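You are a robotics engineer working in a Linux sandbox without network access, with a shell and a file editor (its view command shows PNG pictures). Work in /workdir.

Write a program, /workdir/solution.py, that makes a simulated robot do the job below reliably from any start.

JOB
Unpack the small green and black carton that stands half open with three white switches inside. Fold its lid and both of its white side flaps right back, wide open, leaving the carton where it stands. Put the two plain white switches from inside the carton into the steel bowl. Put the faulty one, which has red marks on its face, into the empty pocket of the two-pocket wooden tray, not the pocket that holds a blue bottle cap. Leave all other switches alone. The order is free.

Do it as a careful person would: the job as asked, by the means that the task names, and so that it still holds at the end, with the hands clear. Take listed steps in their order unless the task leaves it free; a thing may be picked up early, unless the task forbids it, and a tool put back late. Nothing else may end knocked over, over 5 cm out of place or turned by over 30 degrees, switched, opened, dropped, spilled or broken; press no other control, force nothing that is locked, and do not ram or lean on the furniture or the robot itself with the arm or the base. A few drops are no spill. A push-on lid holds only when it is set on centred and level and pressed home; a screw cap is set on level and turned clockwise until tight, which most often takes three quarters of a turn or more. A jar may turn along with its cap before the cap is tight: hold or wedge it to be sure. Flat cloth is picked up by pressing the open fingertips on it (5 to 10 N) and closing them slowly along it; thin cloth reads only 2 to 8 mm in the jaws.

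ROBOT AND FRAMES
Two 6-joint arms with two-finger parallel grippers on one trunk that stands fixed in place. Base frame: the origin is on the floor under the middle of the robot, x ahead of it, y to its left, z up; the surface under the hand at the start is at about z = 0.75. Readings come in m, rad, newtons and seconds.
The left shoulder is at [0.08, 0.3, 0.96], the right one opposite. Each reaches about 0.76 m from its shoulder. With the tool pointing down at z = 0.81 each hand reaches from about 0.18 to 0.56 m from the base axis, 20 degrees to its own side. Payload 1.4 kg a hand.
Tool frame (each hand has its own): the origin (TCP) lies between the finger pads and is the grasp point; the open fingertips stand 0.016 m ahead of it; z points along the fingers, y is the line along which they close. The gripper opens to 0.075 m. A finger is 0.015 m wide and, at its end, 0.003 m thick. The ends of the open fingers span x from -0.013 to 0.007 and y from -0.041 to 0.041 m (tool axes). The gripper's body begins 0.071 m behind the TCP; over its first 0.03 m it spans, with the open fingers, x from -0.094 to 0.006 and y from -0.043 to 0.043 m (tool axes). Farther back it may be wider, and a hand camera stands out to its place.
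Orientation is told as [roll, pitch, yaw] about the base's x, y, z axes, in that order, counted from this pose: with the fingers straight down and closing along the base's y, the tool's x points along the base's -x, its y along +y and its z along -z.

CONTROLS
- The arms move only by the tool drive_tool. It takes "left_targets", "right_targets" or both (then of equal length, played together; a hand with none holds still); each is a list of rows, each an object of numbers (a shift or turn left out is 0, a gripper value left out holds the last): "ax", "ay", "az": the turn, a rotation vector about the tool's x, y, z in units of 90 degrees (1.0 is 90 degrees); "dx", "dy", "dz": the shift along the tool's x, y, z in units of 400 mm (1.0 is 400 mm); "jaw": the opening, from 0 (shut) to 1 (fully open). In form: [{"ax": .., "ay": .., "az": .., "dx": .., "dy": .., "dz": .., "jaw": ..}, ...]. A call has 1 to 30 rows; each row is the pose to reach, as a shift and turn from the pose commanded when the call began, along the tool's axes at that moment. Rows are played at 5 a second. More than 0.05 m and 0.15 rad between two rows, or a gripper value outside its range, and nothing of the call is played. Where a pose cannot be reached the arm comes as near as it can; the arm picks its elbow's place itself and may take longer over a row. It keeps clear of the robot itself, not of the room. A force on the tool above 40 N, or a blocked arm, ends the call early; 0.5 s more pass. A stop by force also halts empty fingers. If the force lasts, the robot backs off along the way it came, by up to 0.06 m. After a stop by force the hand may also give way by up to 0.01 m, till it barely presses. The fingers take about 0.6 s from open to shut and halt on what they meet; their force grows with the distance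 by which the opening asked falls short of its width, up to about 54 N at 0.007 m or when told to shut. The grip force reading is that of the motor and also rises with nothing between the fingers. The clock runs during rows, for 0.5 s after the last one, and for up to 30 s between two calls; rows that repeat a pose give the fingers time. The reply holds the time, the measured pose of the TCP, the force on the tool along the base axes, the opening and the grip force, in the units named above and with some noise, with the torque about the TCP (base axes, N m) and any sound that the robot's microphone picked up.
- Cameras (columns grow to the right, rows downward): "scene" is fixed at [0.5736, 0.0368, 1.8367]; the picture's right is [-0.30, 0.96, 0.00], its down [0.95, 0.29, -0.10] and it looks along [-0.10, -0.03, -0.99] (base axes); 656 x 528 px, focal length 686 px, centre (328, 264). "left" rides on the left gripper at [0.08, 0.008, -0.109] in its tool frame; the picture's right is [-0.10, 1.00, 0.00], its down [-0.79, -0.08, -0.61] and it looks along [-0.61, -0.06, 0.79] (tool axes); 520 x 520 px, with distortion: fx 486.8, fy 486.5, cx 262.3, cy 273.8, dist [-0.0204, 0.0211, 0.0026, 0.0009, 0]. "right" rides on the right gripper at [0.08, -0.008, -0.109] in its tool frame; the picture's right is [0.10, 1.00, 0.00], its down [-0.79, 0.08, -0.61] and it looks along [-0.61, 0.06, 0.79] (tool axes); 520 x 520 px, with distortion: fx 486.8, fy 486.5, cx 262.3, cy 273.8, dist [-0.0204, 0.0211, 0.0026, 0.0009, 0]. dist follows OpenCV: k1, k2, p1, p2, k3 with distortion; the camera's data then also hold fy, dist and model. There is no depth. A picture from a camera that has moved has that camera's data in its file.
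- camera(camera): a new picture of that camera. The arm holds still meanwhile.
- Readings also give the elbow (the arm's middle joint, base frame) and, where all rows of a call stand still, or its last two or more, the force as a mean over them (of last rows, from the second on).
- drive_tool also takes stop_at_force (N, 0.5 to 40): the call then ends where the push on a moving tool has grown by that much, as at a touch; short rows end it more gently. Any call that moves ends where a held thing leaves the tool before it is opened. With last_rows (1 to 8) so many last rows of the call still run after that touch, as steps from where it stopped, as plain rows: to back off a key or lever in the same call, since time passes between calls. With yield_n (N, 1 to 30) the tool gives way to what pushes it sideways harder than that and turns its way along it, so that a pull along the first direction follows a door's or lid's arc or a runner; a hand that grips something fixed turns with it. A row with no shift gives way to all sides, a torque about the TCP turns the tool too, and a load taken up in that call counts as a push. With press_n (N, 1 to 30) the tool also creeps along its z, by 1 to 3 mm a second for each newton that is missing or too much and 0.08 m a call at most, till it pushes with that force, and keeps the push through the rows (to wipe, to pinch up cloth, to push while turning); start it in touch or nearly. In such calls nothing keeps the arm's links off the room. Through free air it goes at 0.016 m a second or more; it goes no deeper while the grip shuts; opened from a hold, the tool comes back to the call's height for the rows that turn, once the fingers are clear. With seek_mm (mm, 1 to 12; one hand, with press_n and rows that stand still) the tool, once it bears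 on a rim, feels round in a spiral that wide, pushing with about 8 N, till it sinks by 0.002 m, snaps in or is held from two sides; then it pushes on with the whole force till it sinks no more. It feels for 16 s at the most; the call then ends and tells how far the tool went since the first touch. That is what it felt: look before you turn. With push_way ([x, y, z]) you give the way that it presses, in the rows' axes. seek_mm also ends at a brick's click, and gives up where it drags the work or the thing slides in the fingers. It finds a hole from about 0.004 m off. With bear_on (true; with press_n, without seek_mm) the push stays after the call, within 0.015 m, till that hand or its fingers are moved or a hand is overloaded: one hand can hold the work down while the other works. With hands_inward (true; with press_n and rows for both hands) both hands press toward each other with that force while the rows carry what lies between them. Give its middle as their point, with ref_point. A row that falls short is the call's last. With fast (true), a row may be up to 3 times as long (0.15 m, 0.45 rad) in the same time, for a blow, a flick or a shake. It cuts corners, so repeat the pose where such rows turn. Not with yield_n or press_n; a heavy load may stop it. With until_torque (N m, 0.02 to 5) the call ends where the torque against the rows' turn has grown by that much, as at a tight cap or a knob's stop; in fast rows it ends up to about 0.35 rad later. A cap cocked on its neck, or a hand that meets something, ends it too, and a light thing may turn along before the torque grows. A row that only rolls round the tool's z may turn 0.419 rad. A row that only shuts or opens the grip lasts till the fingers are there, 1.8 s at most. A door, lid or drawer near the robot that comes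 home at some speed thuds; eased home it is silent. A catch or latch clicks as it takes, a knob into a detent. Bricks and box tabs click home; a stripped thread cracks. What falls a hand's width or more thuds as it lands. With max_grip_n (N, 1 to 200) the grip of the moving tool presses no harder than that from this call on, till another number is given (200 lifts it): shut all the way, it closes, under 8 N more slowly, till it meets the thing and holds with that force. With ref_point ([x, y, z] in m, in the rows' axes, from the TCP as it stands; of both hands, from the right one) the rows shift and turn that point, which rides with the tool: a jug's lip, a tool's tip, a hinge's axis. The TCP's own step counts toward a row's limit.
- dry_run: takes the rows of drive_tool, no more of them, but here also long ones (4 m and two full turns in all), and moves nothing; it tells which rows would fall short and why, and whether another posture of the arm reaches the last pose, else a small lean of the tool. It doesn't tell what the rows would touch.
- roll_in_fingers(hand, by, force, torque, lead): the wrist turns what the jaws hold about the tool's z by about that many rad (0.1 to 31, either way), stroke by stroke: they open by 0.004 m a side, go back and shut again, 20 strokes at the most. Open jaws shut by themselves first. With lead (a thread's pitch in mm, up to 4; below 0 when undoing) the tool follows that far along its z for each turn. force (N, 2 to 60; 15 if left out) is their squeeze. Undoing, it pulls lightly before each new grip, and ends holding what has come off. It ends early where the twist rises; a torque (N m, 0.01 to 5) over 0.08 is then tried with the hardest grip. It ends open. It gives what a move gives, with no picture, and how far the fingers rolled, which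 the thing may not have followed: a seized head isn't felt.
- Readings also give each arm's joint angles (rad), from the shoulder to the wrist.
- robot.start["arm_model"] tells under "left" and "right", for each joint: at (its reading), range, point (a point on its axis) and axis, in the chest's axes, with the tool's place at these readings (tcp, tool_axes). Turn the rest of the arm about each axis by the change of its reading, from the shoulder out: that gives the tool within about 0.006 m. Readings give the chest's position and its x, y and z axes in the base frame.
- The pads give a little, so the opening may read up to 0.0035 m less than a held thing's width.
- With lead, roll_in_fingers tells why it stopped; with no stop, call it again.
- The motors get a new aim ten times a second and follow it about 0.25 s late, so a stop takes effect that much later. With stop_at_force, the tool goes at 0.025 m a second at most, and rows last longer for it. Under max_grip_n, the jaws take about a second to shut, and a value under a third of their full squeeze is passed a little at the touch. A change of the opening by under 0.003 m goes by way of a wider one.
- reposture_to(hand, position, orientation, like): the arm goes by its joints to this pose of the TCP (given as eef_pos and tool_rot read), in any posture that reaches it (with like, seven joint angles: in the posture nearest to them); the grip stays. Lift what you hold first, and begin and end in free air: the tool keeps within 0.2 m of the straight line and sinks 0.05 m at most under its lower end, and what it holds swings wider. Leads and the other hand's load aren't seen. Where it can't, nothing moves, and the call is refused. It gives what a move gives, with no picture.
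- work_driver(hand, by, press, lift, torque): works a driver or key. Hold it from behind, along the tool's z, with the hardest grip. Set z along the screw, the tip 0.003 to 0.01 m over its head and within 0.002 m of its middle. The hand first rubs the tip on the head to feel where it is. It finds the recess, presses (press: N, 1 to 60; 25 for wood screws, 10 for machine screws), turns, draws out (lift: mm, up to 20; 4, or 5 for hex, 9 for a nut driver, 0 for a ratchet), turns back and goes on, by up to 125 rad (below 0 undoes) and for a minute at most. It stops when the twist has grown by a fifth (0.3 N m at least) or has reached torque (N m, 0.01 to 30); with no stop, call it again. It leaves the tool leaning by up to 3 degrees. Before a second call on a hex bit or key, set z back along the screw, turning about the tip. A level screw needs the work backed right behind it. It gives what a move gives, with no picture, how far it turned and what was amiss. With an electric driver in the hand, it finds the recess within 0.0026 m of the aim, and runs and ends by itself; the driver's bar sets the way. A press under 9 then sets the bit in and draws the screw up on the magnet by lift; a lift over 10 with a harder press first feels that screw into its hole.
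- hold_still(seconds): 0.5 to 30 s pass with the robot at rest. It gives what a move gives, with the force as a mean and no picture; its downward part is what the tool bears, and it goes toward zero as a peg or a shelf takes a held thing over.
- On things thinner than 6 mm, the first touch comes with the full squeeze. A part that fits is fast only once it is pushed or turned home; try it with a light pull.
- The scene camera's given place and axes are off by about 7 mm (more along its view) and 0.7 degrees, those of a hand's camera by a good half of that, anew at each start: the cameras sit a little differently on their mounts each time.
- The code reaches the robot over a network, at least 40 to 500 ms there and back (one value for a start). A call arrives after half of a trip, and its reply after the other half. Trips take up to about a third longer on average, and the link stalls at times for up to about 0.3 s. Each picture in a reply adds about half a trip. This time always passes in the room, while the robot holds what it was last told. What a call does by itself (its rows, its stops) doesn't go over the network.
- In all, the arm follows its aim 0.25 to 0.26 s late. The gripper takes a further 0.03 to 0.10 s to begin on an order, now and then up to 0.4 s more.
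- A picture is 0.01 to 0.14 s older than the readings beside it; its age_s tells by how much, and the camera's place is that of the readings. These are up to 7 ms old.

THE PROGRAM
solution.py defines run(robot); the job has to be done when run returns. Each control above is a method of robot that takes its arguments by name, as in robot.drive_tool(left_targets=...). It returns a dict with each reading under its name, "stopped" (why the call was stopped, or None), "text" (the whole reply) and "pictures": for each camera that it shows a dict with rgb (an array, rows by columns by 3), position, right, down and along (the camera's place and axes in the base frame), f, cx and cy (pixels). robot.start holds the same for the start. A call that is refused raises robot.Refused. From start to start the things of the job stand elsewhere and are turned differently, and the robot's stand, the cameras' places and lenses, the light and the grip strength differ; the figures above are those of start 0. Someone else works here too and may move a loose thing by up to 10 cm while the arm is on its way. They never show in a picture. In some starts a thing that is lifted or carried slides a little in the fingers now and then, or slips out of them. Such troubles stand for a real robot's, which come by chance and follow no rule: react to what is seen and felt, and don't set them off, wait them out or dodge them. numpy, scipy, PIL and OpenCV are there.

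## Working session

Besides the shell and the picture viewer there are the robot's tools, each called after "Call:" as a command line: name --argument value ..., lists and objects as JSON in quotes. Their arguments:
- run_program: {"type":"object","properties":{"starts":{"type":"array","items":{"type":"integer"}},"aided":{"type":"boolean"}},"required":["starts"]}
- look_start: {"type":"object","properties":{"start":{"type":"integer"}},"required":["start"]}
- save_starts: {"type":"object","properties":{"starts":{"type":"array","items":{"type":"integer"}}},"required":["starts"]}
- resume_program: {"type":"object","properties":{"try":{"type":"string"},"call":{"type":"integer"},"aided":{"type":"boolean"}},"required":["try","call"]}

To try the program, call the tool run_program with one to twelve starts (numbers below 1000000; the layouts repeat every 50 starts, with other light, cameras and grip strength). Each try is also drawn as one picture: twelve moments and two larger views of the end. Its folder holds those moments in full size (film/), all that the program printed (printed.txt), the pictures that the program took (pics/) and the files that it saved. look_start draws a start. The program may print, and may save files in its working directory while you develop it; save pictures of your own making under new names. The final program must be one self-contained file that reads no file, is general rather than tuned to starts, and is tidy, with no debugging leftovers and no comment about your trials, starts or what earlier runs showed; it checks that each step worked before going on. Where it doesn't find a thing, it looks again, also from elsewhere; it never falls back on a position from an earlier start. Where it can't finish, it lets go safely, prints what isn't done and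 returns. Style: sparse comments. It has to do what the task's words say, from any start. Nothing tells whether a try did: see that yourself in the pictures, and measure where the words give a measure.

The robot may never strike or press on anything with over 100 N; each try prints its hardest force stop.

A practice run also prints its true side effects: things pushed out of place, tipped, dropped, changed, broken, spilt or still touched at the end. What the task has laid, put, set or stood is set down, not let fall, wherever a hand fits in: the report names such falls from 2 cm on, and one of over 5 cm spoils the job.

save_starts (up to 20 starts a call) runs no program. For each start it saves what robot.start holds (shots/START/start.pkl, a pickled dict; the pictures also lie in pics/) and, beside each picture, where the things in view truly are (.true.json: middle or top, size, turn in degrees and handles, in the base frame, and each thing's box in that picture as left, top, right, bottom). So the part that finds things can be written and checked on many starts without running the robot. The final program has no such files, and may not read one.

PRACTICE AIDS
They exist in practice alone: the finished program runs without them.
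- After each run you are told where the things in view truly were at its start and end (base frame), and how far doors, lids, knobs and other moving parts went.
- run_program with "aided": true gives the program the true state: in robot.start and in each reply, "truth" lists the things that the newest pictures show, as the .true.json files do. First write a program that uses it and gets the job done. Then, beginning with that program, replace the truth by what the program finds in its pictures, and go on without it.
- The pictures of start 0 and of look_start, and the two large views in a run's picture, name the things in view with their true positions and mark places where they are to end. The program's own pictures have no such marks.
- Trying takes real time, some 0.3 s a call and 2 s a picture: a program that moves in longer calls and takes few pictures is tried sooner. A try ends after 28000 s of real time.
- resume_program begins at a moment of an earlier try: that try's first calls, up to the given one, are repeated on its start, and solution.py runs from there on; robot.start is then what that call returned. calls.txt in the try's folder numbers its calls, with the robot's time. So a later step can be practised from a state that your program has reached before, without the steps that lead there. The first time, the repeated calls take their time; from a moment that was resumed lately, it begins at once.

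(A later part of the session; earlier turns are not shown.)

```bash
cd /workdir && cat src/a_head.py src/b_models.py src/c_view.py
```

```text
"""Opens the carton wide, then sorts its switches into the steel bowl and the wooden tray."""
import contextlib
import itertools

import cv2
import numpy as np
from scipy.spatial.transform import Rotation

TABLE = 0.75
UP = np.array([0.0, 0.0, 1.0])
DOWN_POSE = np.diag([-1.0, 1.0, -1.0])
JAW = 0.075
rad = np.radians
rng = np.random.default_rng(0)


class Retry(Exception):
    """A step didn't work out; the robot looks again and decides anew."""


def rot(v):
    v = np.asarray(v, float)
    return Rotation.from_rotvec(v.reshape(-1, 3)).as_matrix().reshape(v.shape + (3,))


def rvec(R):
    return Rotation.from_matrix(R).as_rotvec()


def about(axis, angle):
    return rot(np.multiply.outer(angle, np.eye(3)[axis]))


def facing(heading, tilt, roll=0.0):
    return about(2, heading) @ about(1, -tilt) @ DOWN_POSE @ about(2, roll)


def turned(R, v):
    return (R @ np.asarray(v)[..., None])[..., 0]


def square(M):
    u, _, v = np.linalg.svd(np.array(M, float))
    return u @ v


def grid(*axes):
    return np.array(list(itertools.product(*axes)), float).T


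def span(a, b, n):
    return np.linspace(np.array(a, float), np.array(b, float), n)


def apart(a, b):
    return np.hypot(a[0] - b[0], a[1] - b[1])


def frame(s):
    return np.array([s[0], s[1], TABLE]), about(2, s[2])


def world(s, P):
    t, R = frame(s)
    return np.asarray(P) @ R.T + t


def local(s, P):
    t, R = frame(s)
    return (np.asarray(P) - t) @ R


# ---------------------------------------------------------------- shapes

LID, LEFT_FLAP, RIGHT_FLAP = 3, 4, 5
LEAF_NAME = {LID: "lid", LEFT_FLAP: "left flap", RIGHT_FLAP: "right flap"}
LEAF_OPEN = {LID: rad(170), LEFT_FLAP: rad(175), RIGHT_FLAP: rad(175)}
HALF_OPEN = rad([86, 65, 65])
BOWL_WALL = [(0.0, 0.007), (0.039, 0.007), (0.047, 0.021), (0.0585, 0.046)]
CUP_WALL = [(0.03, 0.0), (0.032, 0.075), (0.0, 0.075)]
POCKET = 0.0435
# Half length, half width, bottom and top of a switch's parts.
PLATE, BODY, ROCKER = (0.029, 0.0135, 0.0055, 0.0085), (0.02, 0.011, -0.0085, 0.0055), (0.0125, 0.0075, 0.0085, 0.0115)
# The height of a switch's middle and its bank when it lies face up, face down or on a side.
POSES = [(0.0085, 0.0), (0.0115, np.pi), (0.012, rad(80)), (0.012, rad(-80))]


def line(a, b, bright=(0, 0, 0)):
    """An edge, with the direction in which its brighter side lies (zero if unknown)."""
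    return [np.array([a, b, bright], float)]


def outline(points, bright=0):
    mid = np.mean(points, axis=0)
    return [np.array([points[i - 1], points[i], bright * (mid - points[i])]) for i in range(len(points))]


def rect(hx, hy, z, x=0.0):
    return np.array([(x - hx, -hy, z), (x + hx, -hy, z), (x + hx, hy, z), (x - hx, hy, z)])


def ring(r, z, n=32):
    a = np.arange(n) * 2 * np.pi / n
    return np.c_[r * np.cos(a), r * np.sin(a), np.full(n, z)]


def walls(hx, hy, top, x=0.0, low=0.0):
    lo, hi = rect(hx, hy, low, x), rect(hx, hy, top, x)
    return [np.array([lo[i - 1], lo[i], hi[i], hi[i - 1]]) for i in range(4)]


def placed(t, R, edges, faces=()):
    edges = np.array(edges) @ R.T
    edges[:, :2] += t
    return edges, [f @ R.T + t for f in faces]


def leaf_point(leaf, angle, r, along, inward=0.0):
    """A point of the lid or a flap in the carton's frame, r from its hinge."""
    out = -r * np.cos(angle) - inward * np.sin(angle)
    up = r * np.sin(angle) - inward * np.cos(angle)
    out, up, along = np.broadcast_arrays(out, up, along)
    if leaf == LID:
        return np.stack([0.062 + out, along, 0.066 + up], -1)
    return np.stack([along, (0.099 + out) * (1 if leaf == LEFT_FLAP else -1), 0.063 + up], -1)


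def leaf_faces(leaf, angle):
    if leaf == LID:
        wide, far = np.array([-1, -1, 1, 1]), np.array([0, 1, 1, 0])
        return [leaf_point(leaf, angle, 0.124 * far, 0.0996 * wide, 0.0004 + 0.0008 * far),
                leaf_point(leaf, angle, 0.12, 0.0937 * wide, 0.001 + 0.021 * far)]
    return [leaf_point(leaf, angle, np.array([-0.0005, 0.0688, 0.0688, -0.0005]), np.array([-0.06, -0.028, 0.0567, 0.06]))]


def carton_model(s):
    """s holds x, y, yaw and the angles of the leaves; the lid is hinged towards +x."""
    leaves = [f for leaf in LEAF_NAME for f in leaf_faces(leaf, s[leaf])]
    edges = line((-0.0626, -0.1, 0.0638), (-0.0626, 0.1, 0.0638), (1, 0, 0))
    edges += line((-0.0603, -0.098, 0.0638), (-0.0603, 0.098, 0.0638), (-1, 0, 0))
    edges += line((-0.0626, -0.0238, 0.064), (-0.0626, -0.0159, 0.002), (0, 1, 0))
    edges += outline(rect(0.0625, 0.1, 0.0))
    for corner in rect(0.0625, 0.1, 0.0)[[0, 3]]:
        edges += line(corner, corner + 0.063 * UP)
    for face in leaves:
        edges += outline(face)
    return placed(*frame(s), edges, leaves + walls(0.0615, 0.099, 0.064) + [rect(0.0625, 0.1, 0.003)])


def tray_walls(lower=0.0):
    return walls(0.0906, 0.0472, 0.0542 - lower) + walls(0, 0.0472, 0.051 - lower, -0.004)[:1]


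def tray_model(s):
    """The empty pocket lies towards +x."""
    edges = outline(rect(0.0945, 0.0512, 0.0542), 1)
    for rim, divider in ((0.0542, 0.051), (0.0056, 0.0056)):
        edges += outline(rect(0.0866, 0.0432, rim), -1) + outline(rect(0.004, 0.0432, divider, -0.004), 1)[::2]
    return placed(*frame(s), edges, tray_walls())


def bowl_model(s):
    rim, foot = ring(0.0595, 0.0445, 12), ring(0.045, 0.01, 12)
    return placed(*frame(s), outline(ring(0.06, 0.046)), [np.array([foot[i - 1], foot[i], rim[i], rim[i - 1]]) for i in range(12)])


def cup_model(s):
    return placed(*frame(s), outline(ring(0.0315, 0.075, 20)))


def switch_frame(s):
    """s holds x, y, yaw, z, pitch and bank."""
    return np.array([s[0], s[1], s[3]]), about(2, s[2]) @ about(1, s[4]) @ about(0, s[5])


def face_up(s):
    return switch_frame(s)[1][2, 2] > 0.7


def switch_model(s):
    """The outlines of those faces that look upward."""
    p, R = switch_frame(s)
    if R[2, 2] > 0.7:
        return placed(p, R, outline(rect(*PLATE[:2], PLATE[3]), 1) + outline(rect(*ROCKER[:2], ROCKER[3]), 1))
    plate, body = (walls(x, y, high, low=low) for x, y, low, high in (PLATE, BODY))
    if R[2, 2] < -0.7:
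        edges = outline(rect(*PLATE[:3]), 1) + outline(rect(*BODY[:3]), 1)
    else:
        side = 3 if R[2, 1] > 0 else 1
        edges = outline(plate[side], 1) + outline(body[side], 1)[:3]
    return placed(p, R, edges, body + [rect(*PLATE[:2], 0.007)])


def switch_points():
    rims = [rect(*PLATE[:2], 0.007), rect(*BODY[:3]), rect(*ROCKER[:2], ROCKER[3])]
    return np.concatenate([span(rim[i - 1], rim[i], n + 1)[1:] for rim in rims for i, n in enumerate([3, 5, 3, 5])])


def finger_model(width):
    edges = []
    for s in (1, -1):
        back = [(0.0064, s * (width / 2 + t), z) for t, z in ((0.0028, 0.0155), (0.0074, -0.0108), (0.0229, -0.0475))]
        edges += line(back[0], back[1], (0, s, 0)) + line(back[1], back[2], (0, s, 0))
        edges += line((-0.006, s * width / 2, 0.0155), (-0.029, s * width / 2, -0.0195))
    return np.array(edges), []


def finger_section(z):
    """A finger's thickness and the x of its back at z in the tool's frame."""
    return (np.interp(-z, [-0.016, 0.011, 0.048, 0.056], [0.003, 0.0075, 0.023, 0.028]),
            np.interp(-z, [-0.016, 0.02, 0.038, 0.056], [-0.005, -0.029, -0.05, -0.09]))


def finger_balls(width):
    z = np.linspace(0.016, -0.056, 16)
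    thick, back = finger_section(z)
    return np.concatenate([np.c_[x + 0 * z, s * (width / 2 + t + 0 * z), z, 0 * z] for s in (1, -1)
                           for x, t in ((0.007, 0), (0.007, thick), (back, thick / 2), (back / 2, thick))])


def finger_distance(P, width):
    x, y, z = np.moveaxis(P, -1, 0)
    (thick, back), out = finger_section(z), np.abs(y) - width / 2
    return np.maximum.reduce([out - thick, -out, x - 0.007, 0.8 * (back - x), z - 0.016, -0.056 - z])


def body_balls(width):
    """The gripper's body, the wrist and the camera on its rod, as x, y, z, radius in the tool's frame."""
    half = max(width / 2 + 0.02, 0.036)
    balls = [(x, y, z, 0.009) for x in np.linspace(-0.086, -0.002, 6) for y in np.linspace(-half, half, 6)
             for z in (-0.066, -0.082)]
    balls += [(-0.044, 0, z, 0.031) for z in (-0.11, -0.135, -0.16, -0.19)] + [(-0.044, 0, -0.24, 0.045)]
    balls += [(x, 0, -0.122, 0.01) for x in np.linspace(-0.005, 0.07, 7)] + [(0.088, 0, -0.12, 0.024)]
    return np.array(balls)


# ---------------------------------------------------------------- fitting shapes to pictures

def sample(img, uv):
    uv = np.asarray(uv, np.float32)
    flat = uv.reshape(-1, uv.shape[-2], 2)
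    return cv2.remap(img, flat[..., 0], flat[..., 1], cv2.INTER_LINEAR).reshape(uv.shape[:-1] + img.shape[2:])


def edge_strength(gx, gy, nx, ny, signed):
    across = gx * nx + gy * ny
    e = np.maximum(np.where(signed, across, np.abs(across)) - 1.5 * np.abs(gy * nx - gx * ny) - 0.004, 0)
    return (e / (e + 0.04)).astype(np.float32)


def blocked(P, eye, faces):
    """The share of the way from each point to the eye at which the last face is passed; zero if the sight is free."""
    out = np.zeros(len(P))
    d = eye - P
    for q in faces:
        n = np.cross(q[2] - q[0], q[3] - q[1])
        n /= np.linalg.norm(n)
        gap = (q[0] - P) @ n
        t = gap / (d @ n + 1e-12)
        inward = np.cross(n, np.roll(q, -1, 0) - q)
        inside = ((P + d * t[:, None]) @ inward.T > (q * inward).sum(1)).all(1)
        out = np.maximum(out, t * ((t < 1) & (np.abs(gap) > 0.0022) & inside))
    return out


class View:
    def __init__(self, pic):
        self.rgb = np.ascontiguousarray(pic["rgb"])
        self.pose = np.array(pic["position"], float), square(np.array([pic["right"], pic["down"], pic["along"]]).T)
        self.f = np.array([pic["f"], pic.get("fy", pic["f"])])
        self.c = np.array([pic["cx"], pic["cy"]]) - 0.5
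        self.dist = np.array(pic.get("dist", np.zeros(5)), float)
        self.grey = self.rgb.astype(np.float32) @ np.float32([0.3, 0.5, 0.2])
        self.tone = cv2.GaussianBlur(np.log(self.grey + 0.4 * np.median(self.grey) + 8), (0, 0), 0.8)
        self.gx = cv2.Sobel(self.tone, cv2.CV_32F, 1, 0, scale=0.125)
        self.gy = cv2.Sobel(self.tone, cv2.CV_32F, 0, 1, scale=0.125)
        self.free = np.zeros(self.grey.shape, np.float32)
        self.free[3:-3, 3:-3] = 1
        self.maps = {}

    def project(self, P, pose=None):
        p, R = pose or self.pose
        Q = (np.asarray(P) - p) @ R
        z = np.maximum(Q[..., 2], 1e-3)
        x, y = np.clip(Q[..., 0] / z, -4, 4), np.clip(Q[..., 1] / z, -4, 4)
        k1, k2, p1, p2 = self.dist[:4]
        r = np.minimum(x * x + y * y, 1.0)
        g = 1 + k1 * r + k2 * r * r
        u = x * g + 2 * p1 * x * y + p2 * (r + 2 * x * x)
        v = y * g + p1 * (r + 2 * y * y) + 2 * p2 * x * y
        return np.stack([u, v], -1) * self.f + self.c

    def at_height(self, uv, z):
        p, R = self.pose
        ray = R @ np.r_[(np.asarray(uv) - self.c) / self.f, 1]
        return p + ray * (z - p[2]) / ray[2]

    def pixels_per_metre(self, P):
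        return self.f[0] / max((P - self.pose[0]) @ self.pose[1][:, 2], 0.05)

    def beside(self, P, grow):
        """One for the pixels that are more than grow away from the hull of the points, else zero."""
        hull = cv2.convexHull(np.clip(self.project(P), -2000, 2000).astype(np.int32))
        return cv2.polylines(cv2.fillConvexPoly(np.ones_like(self.free), hull, 0), [hull], True, 0, 2 * grow)

    def mask(self, P, grow):
        self.free *= self.beside(P, grow)

    def colours(self, P):
        return sample(self.rgb.astype(np.float32), self.project(P))

    def blobs(self, test, z, least):
        """Middles of the patches whose colour passes the test, largest first; least is an area in square metres."""
        r, g, b = np.moveaxis(cv2.GaussianBlur(self.rgb.astype(np.float32), (0, 0), 1.0), -1, 0)
        n, _, stats, mids = cv2.connectedComponentsWithStats((test(r, g, b) & (self.free > 0)).astype(np.uint8))
        found = [(stats[i, 4], self.at_height(mids[i], z)) for i in range(1, n)]
        return [P for area, P in sorted(found, key=lambda f: -f[0])
                if area > least * self.pixels_per_metre(P) ** 2 and in_workspace(P)]

    def edge_map(self, k, signed, blur):
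        key = (k % (24 if signed else 12), signed, blur)
        if key not in self.maps:
            a = k * np.pi / 12
            e = edge_strength(self.gx, self.gy, np.cos(a), np.sin(a), signed) * self.free
            e = cv2.dilate(e, np.ones((2 * blur - 1,) * 2, np.uint8))
            self.maps[key] = cv2.GaussianBlur(e, (0, 0), 0.8 * blur) - 0.2 * self.free
        return self.maps[key]


def in_workspace(P):
    return 0.2 < P[0] < 0.95 and abs(P[1]) < 0.6


class Marks:
    """Points along those edges of a model that a camera sees."""

    def __init__(self, view, model, pose=None, spacing=6, margin=0, cover=()):
        edges, faces = model
        pose = pose or view.pose
        ends = np.clip(view.project(edges[:, :2], pose), -200, 850)
        count = np.clip(np.linalg.norm(ends[:, 0] - ends[:, 1], axis=1) / spacing, 1, 60).astype(int)
        which = np.repeat(np.arange(len(edges)), count)
        t = np.concatenate([(np.arange(n) + 0.5) / n for n in count])[:, None]
        e = edges[which]
        P = e[:, 0] + (e[:, 1] - e[:, 0]) * t
        uv = view.project(P, pose)
        d = view.project(P + 0.01 * (e[:, 1] - e[:, 0]), pose) - uv
        n = np.c_[-d[:, 1], d[:, 0]] / (np.linalg.norm(d, axis=1)[:, None] + 1e-9)
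        n[((view.project(P + 0.01 * e[:, 2], pose) - uv) * n).sum(1) < 0] *= -1
        keep = (blocked(P, pose[0], [*faces, *cover]) == 0) & ((P - pose[0]) @ pose[1][:, 2] > 0.03)
        if margin:
            keep &= ((uv > -margin) & (uv < np.array(view.free.shape[::-1]) + margin)).all(1)
        else:
            keep &= sample(view.free, uv) > 0.99
        self.which, self.t, self.uv, self.n = which[keep], t[keep], uv[keep], n[keep]
        self.signed, self.share = e[keep, 2].any(1), keep.mean()
        self.hit = np.zeros(keep.sum())

    def points(self, edges):
        e = edges[self.which]
        return e[:, 0] + (e[:, 1] - e[:, 0]) * self.t

    def best_shift(self, view, reach, blur):
        """The shift within reach pixels that lays the marks best on the picture's edges, and its merit."""
        size = 2 * reach + 1
        total = np.zeros((size, size), np.float32)
        h, w = view.free.shape
        bins = np.round(np.arctan2(self.n[:, 1], self.n[:, 0]) * 12 / np.pi).astype(int)
        for (u, v), k, signed in zip((np.round(self.uv).astype(int) - reach).tolist(), bins.tolist(), self.signed.tolist()):
            u0, v0, u1, v1 = max(u, 0), max(v, 0), min(u + size, w), min(v + size, h)
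            if u1 > u0 and v1 > v0:
                total[v0 - v:v1 - v, u0 - u:u1 - u] += view.edge_map(k, signed, blur)[v0:v1, u0:u1]
        v, u = np.unravel_index(total.argmax(), total.shape)
        return total[v, u] / (len(bins) + 4), np.array([u - reach, v - reach])


class Fit:
    """Fits the parameters x of build(x) -> (model, camera pose) to a picture's edges, from wide to narrow search."""

    def __init__(self, view, build, x, sigma, widths, prior=None, spacing=6, cover=()):
        self.x, sigma = np.array(x, float), np.array(sigma, float)
        prior = self.x.copy() if prior is None else prior
        loose = np.flatnonzero(sigma > 0)
        self.score, self.spread = 0.0, sigma.copy()
        for width in widths:
            self.marks = marks = Marks(view, *build(self.x), spacing, cover=cover)
            if len(marks.uv) < 6:
                return
            steps = np.arange(-width, width + 0.01, 0.5)
            uv = marks.uv[:, None] + steps[:, None] * marks.n[:, None]
            e = edge_strength(sample(view.gx, uv), sample(view.gy, uv), marks.n[:, :1], marks.n[:, 1:], marks.signed[:, None])
            e *= sample(view.free, uv) * (e >= np.roll(e, 1, 1)) * (e >= np.roll(e, -1, 1))
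            e[:, [0, -1]] = 0
            best = (e * np.exp(-0.7 * (steps / width) ** 2)).argmax(1)
            weight, gap = e[np.arange(len(e)), best], steps[best]
            J = np.zeros((len(gap), len(loose)))
            for k, i in enumerate(loose):
                model, pose = build(self.x + 1e-4 * np.eye(len(sigma))[i])
                J[:, k] = ((view.project(marks.points(model[0]), pose) - marks.uv) * marks.n).sum(1) * 1e4
            step = np.zeros(len(loose))
            for _ in range(5):
                w = 0.3 * weight / (1 + ((gap - J @ step) / (0.3 * width)) ** 2) / max(1, width / 3) ** 2
                self.information = (J.T * w) @ J
                H = self.information + np.diag(sigma[loose] ** -2)
                step = np.linalg.solve(H, (J.T * w) @ gap + (prior - self.x)[loose] / sigma[loose] ** 2)
            self.x[loose] += step
        marks.hit = (np.abs(gap - J @ step) < min(1.6, 0.5 * width)) * np.minimum(weight / 0.3, 1)
        self.score = marks.hit.mean()
        self.spread[loose] = np.sqrt(np.diag(np.linalg.inv(H)))


def search(view, model, seeds, reach, sigma, keep=3, cover=(), blur=2):
    """Fits of a model (x, y, ...) from its most promising seeds, each free to shift by reach metres; best first."""
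    def shifted(s, metres, blur):
        shape = model(s)
        mid = shape[0][:, 0].mean(0)
        marks = Marks(view, shape, spacing=7, margin=30, cover=cover)
        merit, duv = marks.best_shift(view, int(min(metres * view.pixels_per_metre(mid), 120)) + 1, blur)
        s = np.array(s, float)
        s[:2] += (view.at_height(view.project(mid) + duv, mid[2]) - mid)[:2]
        return merit, s

    rough = sorted((shifted(s, reach, blur) for s in seeds), key=lambda r: -r[0])[:keep]
    fits = [Fit(view, lambda x: (model(x), view.pose), shifted(s, 0.01, blur)[1], sigma, [5, 4, 3, 2.5, 2], spacing=4, cover=cover)
            for _, s in rough]
    return sorted(fits, key=lambda f: -f.score)


def around(P, reach, step):
    offsets = np.arange(-round(reach / step), round(reach / step) + 1) * step
    return [(P[0] + dx, P[1] + dy) for dx in offsets for dy in offsets]


def is_green(r, g, b):
    return (g > 1.12 * r) & (g > 1.35 * b) & (g > 50)


def is_blue(r, g, b):
    return (b > 1.35 * r) & (b > 1.2 * g) & (b > 45)


def scan_leaf(view, s, leaf):
    """The angle at which the leaf's outline fits the picture best; in doubt, the one that it had."""
    def build(x):
        t = np.r_[s[:leaf], x, s[leaf + 1:]]
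        edges = [e for f in leaf_faces(leaf, t[leaf]) for e in outline(f)[1:]]
        return (placed(*frame(t), edges)[0], carton_model(t)[1]), view.pose

    def merit(fit):
        return fit.marks.hit.sum() / (len(fit.marks.hit) + 20) + 0.1 * (abs(fit.x[0] - s[leaf]) < rad(5))

    angles = np.arange(LEAF_OPEN[leaf], rad(15), -rad(6))
    return max((Fit(view, build, [a], [0.04], [6, 3, 2.5], spacing=5) for a in angles), key=merit).x[0]


def find_carton(view, known):
    last = known.get("carton")
    if last is None:
        seeds = [(*xy, a, *HALF_OPEN) for P in view.blobs(is_green, TABLE + 0.16, 8e-4)[:2]
                 for xy in around(P, 0.07, 0.07) for a in rad(np.arange(0, 360, 8))]
    else:
        seeds = [(*xy, last[2] + a, *last[3:]) for xy in around(last, 0.08, 0.08) for a in rad(np.arange(-35, 36, 7))]
    return search(view, carton_model, seeds, 0.05, SIGMA["carton"], blur=3)


def find_tray(view, known):
    """The tray is the two-pocket frame around a blue cap."""
    seeds = [(P[0] + POCKET * np.cos(a), P[1] + POCKET * np.sin(a), a)
             for P in view.blobs(is_blue, TABLE + 0.02, 2e-4)[:4] for a in rad(np.arange(0, 360, 6))]
    return search(view, tray_model, seeds, 0.03, SIGMA["tray"])


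def find_round(view, model):
    seeds = [(*xy, 0) for xy in around((0.58, 0.0), 0.55, 0.11) if in_workspace(xy)]
    return [fit for fit in search(view, model, seeds, 0.06, SIGMA["bowl"], keep=8) if fit.marks.share > 0.5]


def find_bowl(view, known):
    """The steel bowl is the round thing whose wall is evenly grey."""
    def grey(fit):
        wall = view.colours(world(fit.x, ring(0.053, 0.035))) + 1
        even = np.abs(np.log(wall.sum(1) / np.median(wall.sum(1)))) < 0.4
        return (even & (wall.min(1) > 0.7 * wall.max(1))).mean()

    fits = [fit for fit in find_round(view, bowl_model) if grey(fit) > 0.55]
    return sorted(fits, key=lambda fit: -fit.score * fit.marks.share * grey(fit))


def beside_things(view, things):
    """One for the pixels that are clear of the things, else zero."""
    points = [MODEL[name](s)[0][:, 0] for name, s in things.items()]
    return np.prod([view.beside(np.r_[P, P * [1, 1, 0] + TABLE * UP], 4) for P in points], axis=0)


def find_cups(view, things, earlier):
    """Small round things that stand clear of the known ones."""
    clear = beside_things(view, things)
    fits = [fit for fit in find_round(view, cup_model) if fit.score > 0.7] + earlier
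    return distinct([fit for fit in fits if sample(clear, view.project(world(fit.x, ring(0.02, 0.075)))).mean() > 0.6], 0.04)


def find_ground(view, things):
    """The ground's height under points: whatever is brighter than the table, and not known, is some low thing on it."""
    cell, corner = 0.005, np.array([0.1, -0.7])
    uv = view.project(np.c_[corner + cell * grid(range(180), range(280)).T, np.full(180 * 280, TABLE)].reshape(180, 280, 3))
    wood = np.median(sample(view.tone, view.project(world(things["carton"], ring(0.19, 0.0, 60)))))
    bright = (sample(view.free * beside_things(view, things) * (view.tone > wood + 0.45), uv) > 0.5).astype(np.uint8)
    bright = cv2.dilate(cv2.erode(bright, np.ones((5, 5), np.uint8)), np.ones((9, 9), np.uint8))

    def ground(P):
        i = np.clip(((P[..., :2] - corner) / cell + 0.5).astype(int), 0, np.array(bright.shape) - 1)
        return TABLE + 0.022 * bright[i[..., 0], i[..., 1]]
    return ground


def distinct(fits, least):
    kept = []
    for fit in fits:
        if all(apart(fit.x, other.x) > least for other in kept):
            kept.append(fit)
    return kept


def find_switches(view, places, yaws, reach, tumbled, cover):
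    """Switches on the ground near the places, best first; only tumbled ones may lie other than flat and face up."""
    near = view.pixels_per_metre(places[0]) > 1000
    sigma = SIGMA["tumbled" if tumbled and near else "switch"]
    fits = []
    for height, bank in POSES if tumbled else POSES[:1]:
        seeds = [(x, y, yaw, z + height, 0, bank) for x, y, z in places for yaw in yaws]
        fits += search(view, switch_model, seeds, reach, sigma, keep=16, cover=cover, blur=2 if near else 1)
    return distinct(sorted((fit for fit in fits if fit.marks.share > 0.3), key=lambda fit: -fit.score * fit.marks.share), 0.022)


def change_map(view, before):
    change = view.tone - before.tone
    return cv2.GaussianBlur(np.abs(change - np.median(change)), (0, 0), 2) * view.free * before.free


def redness(view, s, cover):
    """How much redder than the plate's middle the places of the crosses look; None if they can't be seen."""
    def red(points):
        p, R = switch_frame(s)
        P = p + np.c_[points, np.full(len(points), PLATE[3])] @ R.T
        seen = (blocked(P, view.pose[0], cover) == 0) & (sample(view.free, view.project(P)) > 0.99)
        c = view.colours(P)[seen] + 1
        return np.log(c[:, 0] / c[:, 1]) if seen.mean() > 0.8 else None
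    patch = grid(np.linspace(-0.003, 0.003, 5), np.linspace(-0.003, 0.003, 5)).T
    plain = red(grid(np.linspace(-0.005, 0.005, 5), np.linspace(-0.005, 0.005, 5)).T)
    corners = [red(patch + corner) for corner in grid([-0.0226, 0.0226], [-0.0075, 0.0075]).T]
    corners = [c.mean() for c in corners if c is not None]
    return np.mean(corners) - np.median(plain) if face_up(s) and corners and plain is not None else None


MODEL = {"carton": carton_model, "tray": tray_model, "bowl": bowl_model}
FINDER = {"carton": find_carton, "tray": find_tray, "bowl": find_bowl}
SIGMA = {"carton": [0.02, 0.02, 0.1, 0, 0, 0], "tray": [0.02, 0.02, 0.1], "bowl": [0.02, 0.02, 0],
         "switch": [0.01, 0.01, 0.2, 0, 0, 0], "tumbled": [0.01, 0.01, 0.2, 0.004, 0.15, 0.15]}
```

```bash
cd /workdir && cat src/f_job.py
```

```text
# ---------------------------------------------------------------- the job

DRIFT = np.r_[rad([0.1, 0.15, 0.15, 0.2, 0.2, 0.25]), 0.0007, 0.0007, 0.0005, 0.0001, 0.0001, 0.0001]
PLAY = {"carton": [0.0015, 0.0015, 0.012, 0.03, 0.03, 0.03], "tray": [0.002, 0.002, 0.015], "bowl": [0.002, 0.002, 0]}
WANTED = {"bowl": 2, "tray": 1}


def best_of(plans, what):
    plans = [plan for plan in plans if plan.safe]
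    if not plans:
        raise Retry(f"no safe way to {what}")
    return min(plans, key=lambda plan: plan.cost)


class Job:
    def __init__(self, robot):
        self.robot = robot
        self.left, self.right = self.arms = Arm(robot, "left"), Arm(robot, "right")
        self.hand_for = {"bowl": self.left, "tray": self.right}
        self.things, self.scores, self.cups = {}, {}, []
        self.misses = dict.fromkeys(MODEL, 0)
        self.ground = lambda P: TABLE
        self.loose, self.done = [], {"bowl": [], "tray": []}
        self.attempts, self.mirages, self.verdicts = [], [], []
        self.opened, self.aligned = set(), set()
        self.holds, self.exits = {}, {}
        self.scene = self.first_scene = None
        self.tumbled, self.hitches = False, 0

    def switches(self):
        return self.loose + self.done["bowl"] + self.done["tray"]

    def missing(self):
        return sum(n - len(self.done[target]) for target, n in WANTED.items())

    def nearest(self, P):
        return min(self.things, key=lambda name: apart(self.things[name], P) - 0.1 * (name == "carton"))

    def middle_of(self, target):
        if target == "table":
            return world(self.things["carton"], (-0.115, 0.05, 0))
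        return world(self.things[target], (POCKET * (target == "tray"), 0, 0))

    def lies_in(self, s, target):
        return apart(s, self.middle_of(target)) < 0.045 and s[3] < TABLE + 0.05

    # ------------------------------------------------------------ moving

    def room(self, without=None):
        plates = [plate for s in self.switches() if s is not without for plate in switch_plates(s)]
        if "carton" in self.things:
            s = self.things["carton"]
            leaves = [f for leaf in LEAF_NAME if leaf is not without for f in leaf_faces(leaf, s[leaf])]
            plates += [(world(s, f), 0.001) for f in walls(0.0615, 0.099, 0.064) + leaves]
        if "tray" in self.things:
            plates += [(world(self.things["tray"], f), 0.004) for f in tray_walls(0.003)]
        rounds = [(cup.x, CUP_WALL) for cup in self.cups] + [(s, BOWL_WALL) for name, s in self.things.items() if name == "bowl"]
        return Room(plates, rounds, self.ground)

    def travel(self, arm, q):
        """Goes to q over the lowest level at which the way is clear."""
        room, hold = self.room(), self.holds.get(arm)
        ends = np.array([arm.goal, q])
        heights = arm.pose(ends)[0][:, 2]
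        for level in np.arange(heights.min(), 1.1, 0.015):
            vias = [*arm.raised(ends, np.maximum(level - heights, 0)), q]
            p, R = arm.pose(arm.between([arm.goal, *vias], 0.012))
            gap = np.minimum(room.hand_clearance(p, R, arm.width), p[:, 2] - TABLE - 0.05)
            if hold:
                gap = np.minimum(gap, room.clearance(p, R, hold.balls))
            if gap.min() > min(0.018, gap[0], gap[-1]) - 0.002:
                break
        arm.follow(vias, 0.022 if hold else 0.035)

    def park(self, arm, aside=0.0):
        q = arm.chain.angles(np.array([0.27 - aside, arm.side * (0.4 + aside), 1.0]), facing(arm.side * (0.35 + 4 * aside), 0.26))
        if np.abs(arm.goal - q).max() > 0.01:
            self.travel(arm, q)
        if not arm.in_step:
            arm.resume()

    # ------------------------------------------------------------ looking

    def scene_view(self):
        view = View(self.robot.camera(camera="scene")["pictures"]["scene"])
        cube = grid([-1, 1], [-1, 1], [-1, 1]).T
        for arm in self.arms:
            p, R = arm.pose()
            joints = arm.chain.joints(arm.q + arm.error[:6]) + arm.error[6:9]
            for a, b in zip(joints, joints[1:]):
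                view.mask(np.r_[a + 0.03 * cube, b + 0.03 * cube], 6)
            balls = body_balls(arm.width)
            view.mask(p + np.r_[finger_balls(arm.width), balls[balls[:, 0] < 0]][:, :3] @ R.T, 12)
            view.mask(p + balls[balls[:, 0] >= 0, :3] @ R.T, 12)
        return view

    def tool_view(self, arm, pic=None):
        """A picture of the hand camera, with the camera's pose in the tool's frame."""
        view = View(pic or self.robot.camera(camera=arm.name)["pictures"][arm.name])
        p, R = arm.reading
        view.pose = R.T @ (view.pose[0] - p), R.T @ view.pose[1]
        return view

    def find_mount(self, arm):
        """The outline of the fingers tells how the camera sits on the hand."""
        def fitted(view):
            model = finger_model(arm.width)
            shift = Marks(view, model).best_shift(view, 30, 3)[1]
            x = -view.pose[1] @ np.r_[shift / view.pixels_per_metre(np.zeros(3)), 0]
            return Fit(view, lambda x: (model, (view.pose[0] + x, view.pose[1])), x, [0.004] * 3, [12, 10, 8, 6, 4, 3, 3],
                       prior=np.zeros(3), spacing=4)

        fits = [fitted(self.tool_view(arm, self.robot.start["pictures"][arm.name]))]
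        arm.follow([arm.raised(arm.goal, 0.1)])
        if fits[0].score < 0.75:
            arm.follow([arm.angles(np.array([0.4, arm.side * 0.4, 1.08]), facing(arm.side * 0.26, 1.2))])
            fits.append(fitted(self.tool_view(arm)))
        best = max(fits, key=lambda fit: fit.score)
        if best.score > 0.5:
            arm.error[9:] = best.x

    def hand_view(self, arm):
        view = self.tool_view(arm)
        view.mount = view.pose
        view.pose = view.mount[0] + arm.error[9:], view.mount[1]
        fingers = finger_balls(arm.width)[:, :3]
        for part in (fingers[fingers[:, 1] >= 0], fingers[fingers[:, 1] <= 0], grid([-0.094, 0.008], [-0.07, 0.07], [-0.06, -0.075]).T):
            view.mask(part, 10)
        if arm in self.holds:
            view.mask(self.holds[arm].balls[:, :3], 25)
        view.pose = arm.camera(view.mount, arm.error)
        return view

    def align(self, arm, view, name, anew=False):
        """Fits the arm's errors and a thing's place together to a picture of the hand camera."""
        error, doubt = arm.error.copy(), arm.doubt + np.diag(DRIFT ** 2)
        if anew:
            error[:9], doubt = 0, np.diag(ERROR_SIGMA ** 2)
        root, s, sigma = np.linalg.cholesky(doubt), self.things[name], np.array(PLAY[name])
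        n, cover = 12 + len(s), self.cover(name)

        def build(z):
            return MODEL[name](s + sigma * z[12:]), arm.camera(view.mount, error + root @ z[:12])

        def centre(z):
            return view.project(world(s + sigma * z[12:], 0.05 * UP), arm.camera(view.mount, error + root @ z[:12]))

        def shifted(z, reach):
            merit, duv = Marks(view, *build(z), spacing=10, margin=30, cover=cover).best_shift(view, reach, 3)
            J = np.array([centre(z + 0.01 * d) - centre(z) for d in np.eye(n)]).T * 100
            return merit, z + np.linalg.pinv(J) @ duv

        if not anew and len(Marks(view, *build(np.zeros(n)), cover=cover).uv) < 35:
            return
        seeds = np.r_[np.zeros((1, n)), rng.normal(size=(40 if anew else 6, n))]
        rough = sorted((shifted(z, 120 if anew else 30) for z in seeds), key=lambda r: -r[0])[:3 if anew else 2]
        loose = np.r_[np.ones(12), sigma > 0]
        fit = max((Fit(view, build, shifted(z, 15)[1], loose, [12, 9, 6, 4, 3, 2.5], np.zeros(n), cover=cover)
                   for _, z in rough), key=lambda f: f.score)
        self.note("align", arm, view, name, fit, s + sigma * fit.x[12:])
        # A miss is followed by a new search of the scene, so a poorer match will do after it.
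        if fit.score < max(0.53 - 0.06 * self.misses[name], 0.35) or fit.marks.hit.sum() < 17 or np.linalg.norm(fit.x) > 7:
            self.aligned.discard(arm)
            self.misses[name] += 1
            raise Retry(f"the {arm.name} hand doesn't see the {name} where it was")
        posterior = np.linalg.inv(fit.information + np.eye(len(fit.information)))[:12, :12]
        arm.error, arm.doubt = error + root @ fit.x[:12], root @ posterior @ root.T
        self.shift(name, s + sigma * fit.x[12:])
        view.pose = arm.camera(view.mount, arm.error)
        self.aligned.add(arm)

    def shift(self, name, s):
        """Gives a thing its new place; the switches that were seen with it follow."""
        old = self.things.get(name, s)
        for switch in self.switches():
            if self.nearest(switch) == name:
                switch[:3] = *world(s, local(old, frame(switch)[0]))[:2], switch[2] + s[2] - old[2]
        self.things[name] = s

    def note(self, *what):
        pass

    def look_at(self, arm, P, distance):
        """Brings the hand camera over P, and makes sure of the arm's errors by the thing nearest to it."""
        self.park(self.left if arm is self.right else self.right)
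        name = self.nearest(P) if "carton" in self.things else None
        if name and arm not in self.aligned and (name != "carton" or distance < 0.3):
            self.look_at(arm, world(self.things["carton"], 0.06 * UP), 0.3)
        lowest = TABLE + (0.12 if arm in self.aligned else 0.24)
        self.travel(arm, best_of([plan_view(arm, self.room(), self.holds.get(arm), P, distance, lowest)], "take a look").q)
        view = self.hand_view(arm)
        if name:
            self.align(arm, view, name, arm not in self.aligned)
        return view

    def views(self):
        """Pictures from ever more places: of the scene with the arms out of the way, then from the hands."""
        for aside in (0.0, 0.08):
            for arm in self.arms:
                self.park(arm, aside)
            self.scene = self.scene_view()
            yield self.scene
        for arm in self.arms:
            for x, y in ((0.58, 0.0), (0.45, 0.0), (0.45, 0.28), (0.62, 0.25)):
                with contextlib.suppress(Retry):
                    yield self.look_at(arm, np.array([x, arm.side * y, TABLE]), 0.36)

    def track(self, view, name):
        """Whether the thing is seen, at its last place or another."""
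        fits = []
        if name in self.things:
            fits = search(view, MODEL[name], [self.things[name]], 0.008, SIGMA[name], cover=self.cover(name))
        if not fits or self.misses[name] or fits[0].score < 0.75 * self.scores[name]:
            others = [s for other, s in self.things.items() if other != name]
            found = [fit for fit in FINDER[name](view, self.things) if fit.score > 0.42 and all(apart(fit.x, s) > 0.1 for s in others)]
            fits = sorted(fits + found[:1], key=lambda fit: -fit.score)
        self.note("track", view, name, fits)
        if not fits or fits[0].score < (0.3 if name == "carton" else 0.42) or fits[0].marks.share < 0.25:
            return False
        self.shift(name, fits[0].x)
        self.scores[name] = fits[0].score
        return True

    def survey(self):
        unseen = list(MODEL)
        for view in self.views():
            unseen = [name for name in unseen if not self.track(view, name)]
            if not unseen:
                break
        else:
            raise Retry("can't see the " + " or the ".join(unseen))
        self.cups = find_cups(self.scene, self.things, self.cups)
        self.note("cups", [np.r_[c.x[:2], c.score] for c in self.cups])
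        self.ground = find_ground(self.scene, self.things)

    def cover(self, but=None):
        return [f for name, s in self.things.items() if name != but for f in MODEL[name](s)[1]]

    def spot_switches(self, view, places, reach, trust):
        """Lists the loose switches at the places, or on a leaf before them. A doubtful match counts by trust(pose)."""
        def merit(fit):
            match = fit.score * fit.marks.share
            if any(apart(fit.x, s) < 0.02 for s in self.done["bowl"] + self.done["tray"]):
                return 0
            if face_up(fit.x) and match > 0.8:
                return match
            return match * trust(fit.x) * all(apart(fit.x, s) > 0.015 for s in self.mirages)

        c, eye, places = self.things["carton"], view.pose[0], np.array(places)
        leaves = [world(c, leaf_faces(leaf, c[leaf])[0]) for leaf in LEAF_NAME]
        places += blocked(places, eye, leaves)[:, None] * (eye - places)
        fits = find_switches(view, places, c[2] + rad(np.arange(0, 180, 15)), reach, self.tumbled, self.cover())
        self.note("switches", view, sorted(fits, key=merit, reverse=True))
        self.loose = [fit.x for fit in sorted(fits, key=merit, reverse=True) if merit(fit) > 0.4][:self.missing()]

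    def locate_switches(self):
        """Looks in the usual places, then wherever the scene has changed, then from elsewhere."""
        def changed(s):
            p, R = switch_frame(s)
            return min(sample(change, view.project(p + span(-R[:, 0], R[:, 0], 7) * 0.02)).mean() / 0.15, 1)

        self.first_scene, self.tumbled = self.first_scene or self.scene, False
        floor = grid([-0.025, 0, 0.025], np.linspace(-0.075, 0.075, 7), [0.002]).T
        usual = [*world(self.things["carton"], floor), self.middle_of("table")]
        self.spot_switches(self.scene, usual, 0.014, lambda s: 0)
        if len(self.loose) == self.missing():
            return self.scene
        self.tumbled = True
        for view in self.views():
            if view is self.scene:
                change = change_map(view, self.first_scene)
                places = [view.at_height(uv, TABLE) for uv in 12 * np.argwhere(change[::12, ::12].T > 0.1)]
                self.spot_switches(view, usual + list(filter(in_workspace, places)), 0.014, lambda s: max(changed(s), 0.6 * face_up(s)))
            else:
                places = [(*xy, TABLE) for xy in around(view.at_height(view.c, TABLE), 0.18, 0.06)]
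                self.spot_switches(view, places, 0.03, lambda s: 0.75)
            if self.loose:
                return view
        raise Retry("can't see a switch")

    def recognise(self, arm, s, tumbled):
        """Takes a close look and corrects a switch's pose, unless it is hidden from there; None if it is gone."""
        centre = switch_frame(s)[0]
        view = self.look_at(arm, centre, 0.24)
        if Marks(view, switch_model(s), cover=self.cover()).share < 0.4:
            return view
        for freely in sorted({tumbled, True}):
            fits = find_switches(view, [centre - POSES[0][0] * UP], s[2] + rad([-15, 0, 15]), 0.015, freely, self.cover())
            fits = [fit for fit in fits if fit.score > 0.45 and apart(fit.x, s) < 0.025]
            if fits and fits[0].score > 0.65:
                break
        self.note("close", view, fits, s, fits and redness(view, fits[0].x, self.cover()))
        if not fits:
            return None
        s[:] = fits[0].x
        return view

    # ------------------------------------------------------------ the carton

    def check_leaves(self, arm):
        """Measures the lid and the flap on this arm's side."""
        view = self.look_at(arm, world(self.things["carton"], (0.03, arm.side * 0.04, 0.06)), 0.3)
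        leaves = (LID, LEFT_FLAP if arm is self.left else RIGHT_FLAP)
        for leaf in leaves:
            self.things["carton"][leaf] = scan_leaf(view, self.things["carton"], leaf)
        self.align(arm, view, "carton")
        self.opened -= set(leaves)
        self.opened |= {leaf for leaf in leaves if self.things["carton"][leaf] > LEAF_OPEN[leaf] - rad(4)}

    def open_leaf(self, leaf):
        def plan(arms, beyond, earlier=None):
            plans = [plan_push(arm, self.room(without=leaf), self.things["carton"], leaf, beyond, earlier) for arm in arms]
            return best_of(plans, "open the " + LEAF_NAME[leaf])

        arm = self.left if leaf == LEFT_FLAP else self.right
        if leaf == LID and leaf not in self.opened:
            arm = plan(self.arms, 0).arm
        self.check_leaves(arm)
        for beyond in (0.002, 0.004, 0.006):
            if leaf in self.opened:
                break
            push = plan([arm], beyond)
            arm.opening = 0.0
            self.travel(arm, arm.raised(push.q[0], 0.06))
            self.align(arm, self.hand_view(arm), "carton")
            q = plan([arm], beyond, push).q
            arm.follow([*arm.raised(q[0], [0.06, 0.03]), *q], 0.012)
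            arm.settle(0.007)
            self.note("pushed", arm, leaf)
            self.things["carton"][leaf] = LEAF_OPEN[leaf]
            arm.follow([arm.raised(arm.goal, 0.04)], 0.02)
            arm.opening = JAW
            self.check_leaves(arm)
        return leaf in self.opened

    def open_carton(self):
        for leaf in (LEFT_FLAP, RIGHT_FLAP, LID):
            self.persist(3, self.open_leaf, leaf)

    # ------------------------------------------------------------ the switches

    def descend(self, arm, plan, stages, look):
        """Goes down a plan's way in stages; before each, look checks a new picture and refines the plan."""
        self.travel(arm, plan.way[-1])
        for stage in stages:
            plan = look(self.hand_view(arm), plan)
            self.exits[arm] = plan.way
            arm.follow(plan.way[stage], 0.011)
        return plan

    def leave(self, arm):
        """Goes back up the way by which the hand came."""
        way = self.exits.pop(arm)
        here = np.argmin(np.linalg.norm(arm.pose(way)[0] - arm.pose()[0], axis=1))
        arm.follow(way[here:][::-2][::-1], 0.012)

    def grasps(self, arm, s, tilt):
        level = np.abs(switch_frame(s)[1][2, :2]) < 0.6
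        return [plan_grasp(arm, self.room(without=s), s, axis, tilt) for axis in np.flatnonzero(level)]

    def tries_at(self, s):
        return sum(apart(s, earlier) < 0.012 for earlier in self.attempts)

    def pick(self, arm, s, faulty, tilt):
        def look(view, plan):
            self.align(arm, view, self.nearest(s))
            fit = search(view, switch_model, [s], 0.004, SIGMA["switch"], cover=self.cover())[0]
            self.note("close", view, [fit], s, 0)
            in_sight = len(Marks(view, switch_model(s), cover=self.cover()).uv) > 25
            if in_sight and self.tries_at(s) < 2 and (fit.score < 0.3 or apart(fit.x, s) > 0.004):
                raise Retry("the switch has moved")
            return best_of([plan_grasp(arm, self.room(without=s), s, plan.axis, tilt, plan)], "grasp the switch")

        self.attempts.append(s.copy())
        view = self.recognise(arm, s, self.tumbled)
        if not view:
            self.mirages.append(s.copy())
            raise Retry("the switch isn't where it was")
        red = redness(view, s, self.cover())
        if red is not None and (red > 0.1) != faulty:
            self.verdicts.insert(0, (s.copy(), -1 if faulty else 1))
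            raise Retry("this is the other kind of switch")
        grasp = best_of(self.grasps(arm, s, tilt), "grasp the switch")
        arm.opening = grasp.width
        grasp = self.descend(arm, grasp, ([12, 9], [5], [2, 0]), look)
        arm.settle(0.009)
        self.note("at switch", arm, grasp)
        if arm.miss()[2] < -grasp.slack:
            raise Retry("something is under the fingers")
        arm.jaws(0.0)
        if not 2 * BODY[grasp.axis] - 0.005 < arm.width < 2 * PLATE[grasp.axis] + 0.004:
            arm.jaws(grasp.width)
            raise Retry("the fingers missed the switch")
        self.holds[arm] = Hold(s, grasp, *arm.pose(), arm.width, faulty)
        self.loose = [other for other in self.loose if other is not s]
        self.leave(arm)

    def plan_for(self, arm, target, earlier=None):
        middle, hold = self.middle_of(target), self.holds[arm]

        def ground(P):
            if target == "bowl":
                return TABLE + np.interp(np.linalg.norm((P - middle)[..., :2], axis=-1), *np.transpose(BOWL_WALL), right=0.1)
            return np.full(P.shape[:-1], TABLE + 0.005 * (target == "tray"))

        spare = 0.019 if target == "bowl" and not self.done["bowl"] and hold.grasp.axis == 1 else 0.0
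        return plan_place(arm, self.room(), hold, middle, 0.028 if target == "bowl" else 0.01, ground, spare, earlier)

    def check_hold(self, arm):
        if not self.holds[arm].fits(arm.width):
            raise Retry("the switch has left the fingers")

    def let_go(self, arm):
        arm.jaws(self.holds.pop(arm).width + 2 * RELEASE_OPENING)
        self.leave(arm)
        arm.opening = JAW

    def put(self, arm):
        """Sets the held switch down where it belongs or, if this hand can't, on the table for another grasp."""
        def look(view, plan):
            self.check_hold(arm)
            self.align(arm, view, self.nearest(self.middle_of(target)))
            return best_of([self.plan_for(arm, target, plan)], "put the switch down")

        hold, place = self.holds[arm], None
        target = "tray" if hold.faulty else "bowl"
        self.check_hold(arm)
        if arm is self.hand_for[target] and hold.hitches < 2:
            self.look_at(arm, self.middle_of(target) + 0.04 * UP, 0.26)
            place = self.plan_for(arm, target)
        if not (place and place.safe):
            target, place = "table", best_of([self.plan_for(arm, "table")], "put the switch down")
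        place = self.descend(arm, place, ([12, 8], [4, 0]), look)
        self.check_hold(arm)
        self.align(arm, self.hand_view(arm), self.nearest(self.middle_of(target)))
        self.note("at place", arm, place)
        short = -arm.miss()[2]
        if short > 0.006:
            hold.hitches += 1
            self.hitches += 1
            if place.fall + short > min(0.015 + 0.005 * self.hitches, 0.04):
                raise Retry(f"something is in the way at the {target}")
            arm.follow([place.way[min(round(short / HEIGHTS[1]), 8)]], 0.01)
        self.loose.append(place.lie)
        self.let_go(arm)
        if target != "table":
            if not (self.recognise(arm, place.lie, True) and self.lies_in(place.lie, target)):
                raise Retry(f"can't see the switch in the {target}")
            self.done[target].append(self.loose.pop())

    def next_switch(self):
        """The faulty switch goes first, so that all later ones are plain, however they lie; an awkward one waits."""
        def hint(s):
            red = next((verdict for seen, verdict in self.verdicts if apart(seen, s) < 0.015), redness(view, s, self.cover()))
            return 0.03 if red is None else red

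        view = self.locate_switches()
        self.note("red", [hint(s) for s in self.loose])
        reddest = max(self.loose, key=hint)
        fewest = min(self.tries_at(s) // 2 for s in self.loose)
        due = [s for s in self.loose if self.tries_at(s) // 2 == fewest]
        faulty = not self.done["tray"] and any(s is reddest for s in due) and (hint(reddest) >= 0.03 or len(self.loose) == self.missing())
        target = "tray" if faulty else "bowl"
        arm = self.hand_for[target]
        tilt = np.clip(easy_tilt(arm, self.things[target]), rad(27), rad(48))
        plans = [(plan, s) for s in ([reddest] if faulty else due) for plan in self.grasps(arm, s, tilt)]
        plan, s = min(plans, key=lambda pair: pair[0].cost)
        if plan.cost > 15 or plan.gap < 0.004:
            if self.lies_in(s, target):
                self.loose = [other for other in self.loose if other is not s]
                return self.done[target].append(s)
            other = self.left if arm is self.right else self.right
            if not self.lies_in(s, "table") and any(grasp.cost < plan.cost for grasp in self.grasps(other, s, rad(35))):
                arm, tilt = other, rad(35)
        self.pick(arm, s, faulty, tilt)

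    def unpack(self):
        if self.missing() and not self.holds:
            self.next_switch()
        for arm in list(self.holds):
            self.put(arm)
        return not self.missing()

    def put_back(self):
        for arm, hold in list(self.holds.items()):
            self.travel(arm, hold.grasp.way[-1])
            self.exits[arm] = hold.grasp.way
            arm.follow(hold.grasp.way[::-4], 0.011)
            self.let_go(arm)
        return True

    # ------------------------------------------------------------ the whole

    def recover(self):
        for arm in self.arms:
            if arm in self.holds and not self.holds[arm].fits(arm.width):
                del self.holds[arm]
            if arm in self.exits:
                self.leave(arm)
            if arm not in self.holds:
                arm.opening = JAW

    def persist(self, tries, step, *args, survey=True):
        """Repeats a step, each time after a new look at the scene, till it tells that it is done."""
        for _ in range(tries):
            try:
                self.recover()
                if survey:
                    self.survey()
                if step(*args):
                    return
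            except Retry as trouble:
                print("Looking again:", trouble)

    def withdraw(self):
        self.put_back()
        for arm in self.arms:
            self.park(arm)
        return True

    def run(self):
        for arm in self.arms:
            with contextlib.suppress(Retry):
                self.find_mount(arm)
        self.open_carton()
        self.persist(20, self.unpack)
        self.persist(3, self.withdraw, survey=False)
        self.open_carton()
        self.persist(3, self.withdraw, survey=False)
        undone = [f"the {name} isn't wide open" for leaf, name in LEAF_NAME.items() if leaf not in self.opened]
        undone += [f"the {target} holds {len(self.done[target])} of {n} switches" for target, n in WANTED.items() if len(self.done[target]) < n]
        print("Not done: " + "; ".join(undone) if undone else "Done.")


def run(robot):
    Job(robot).run()
```

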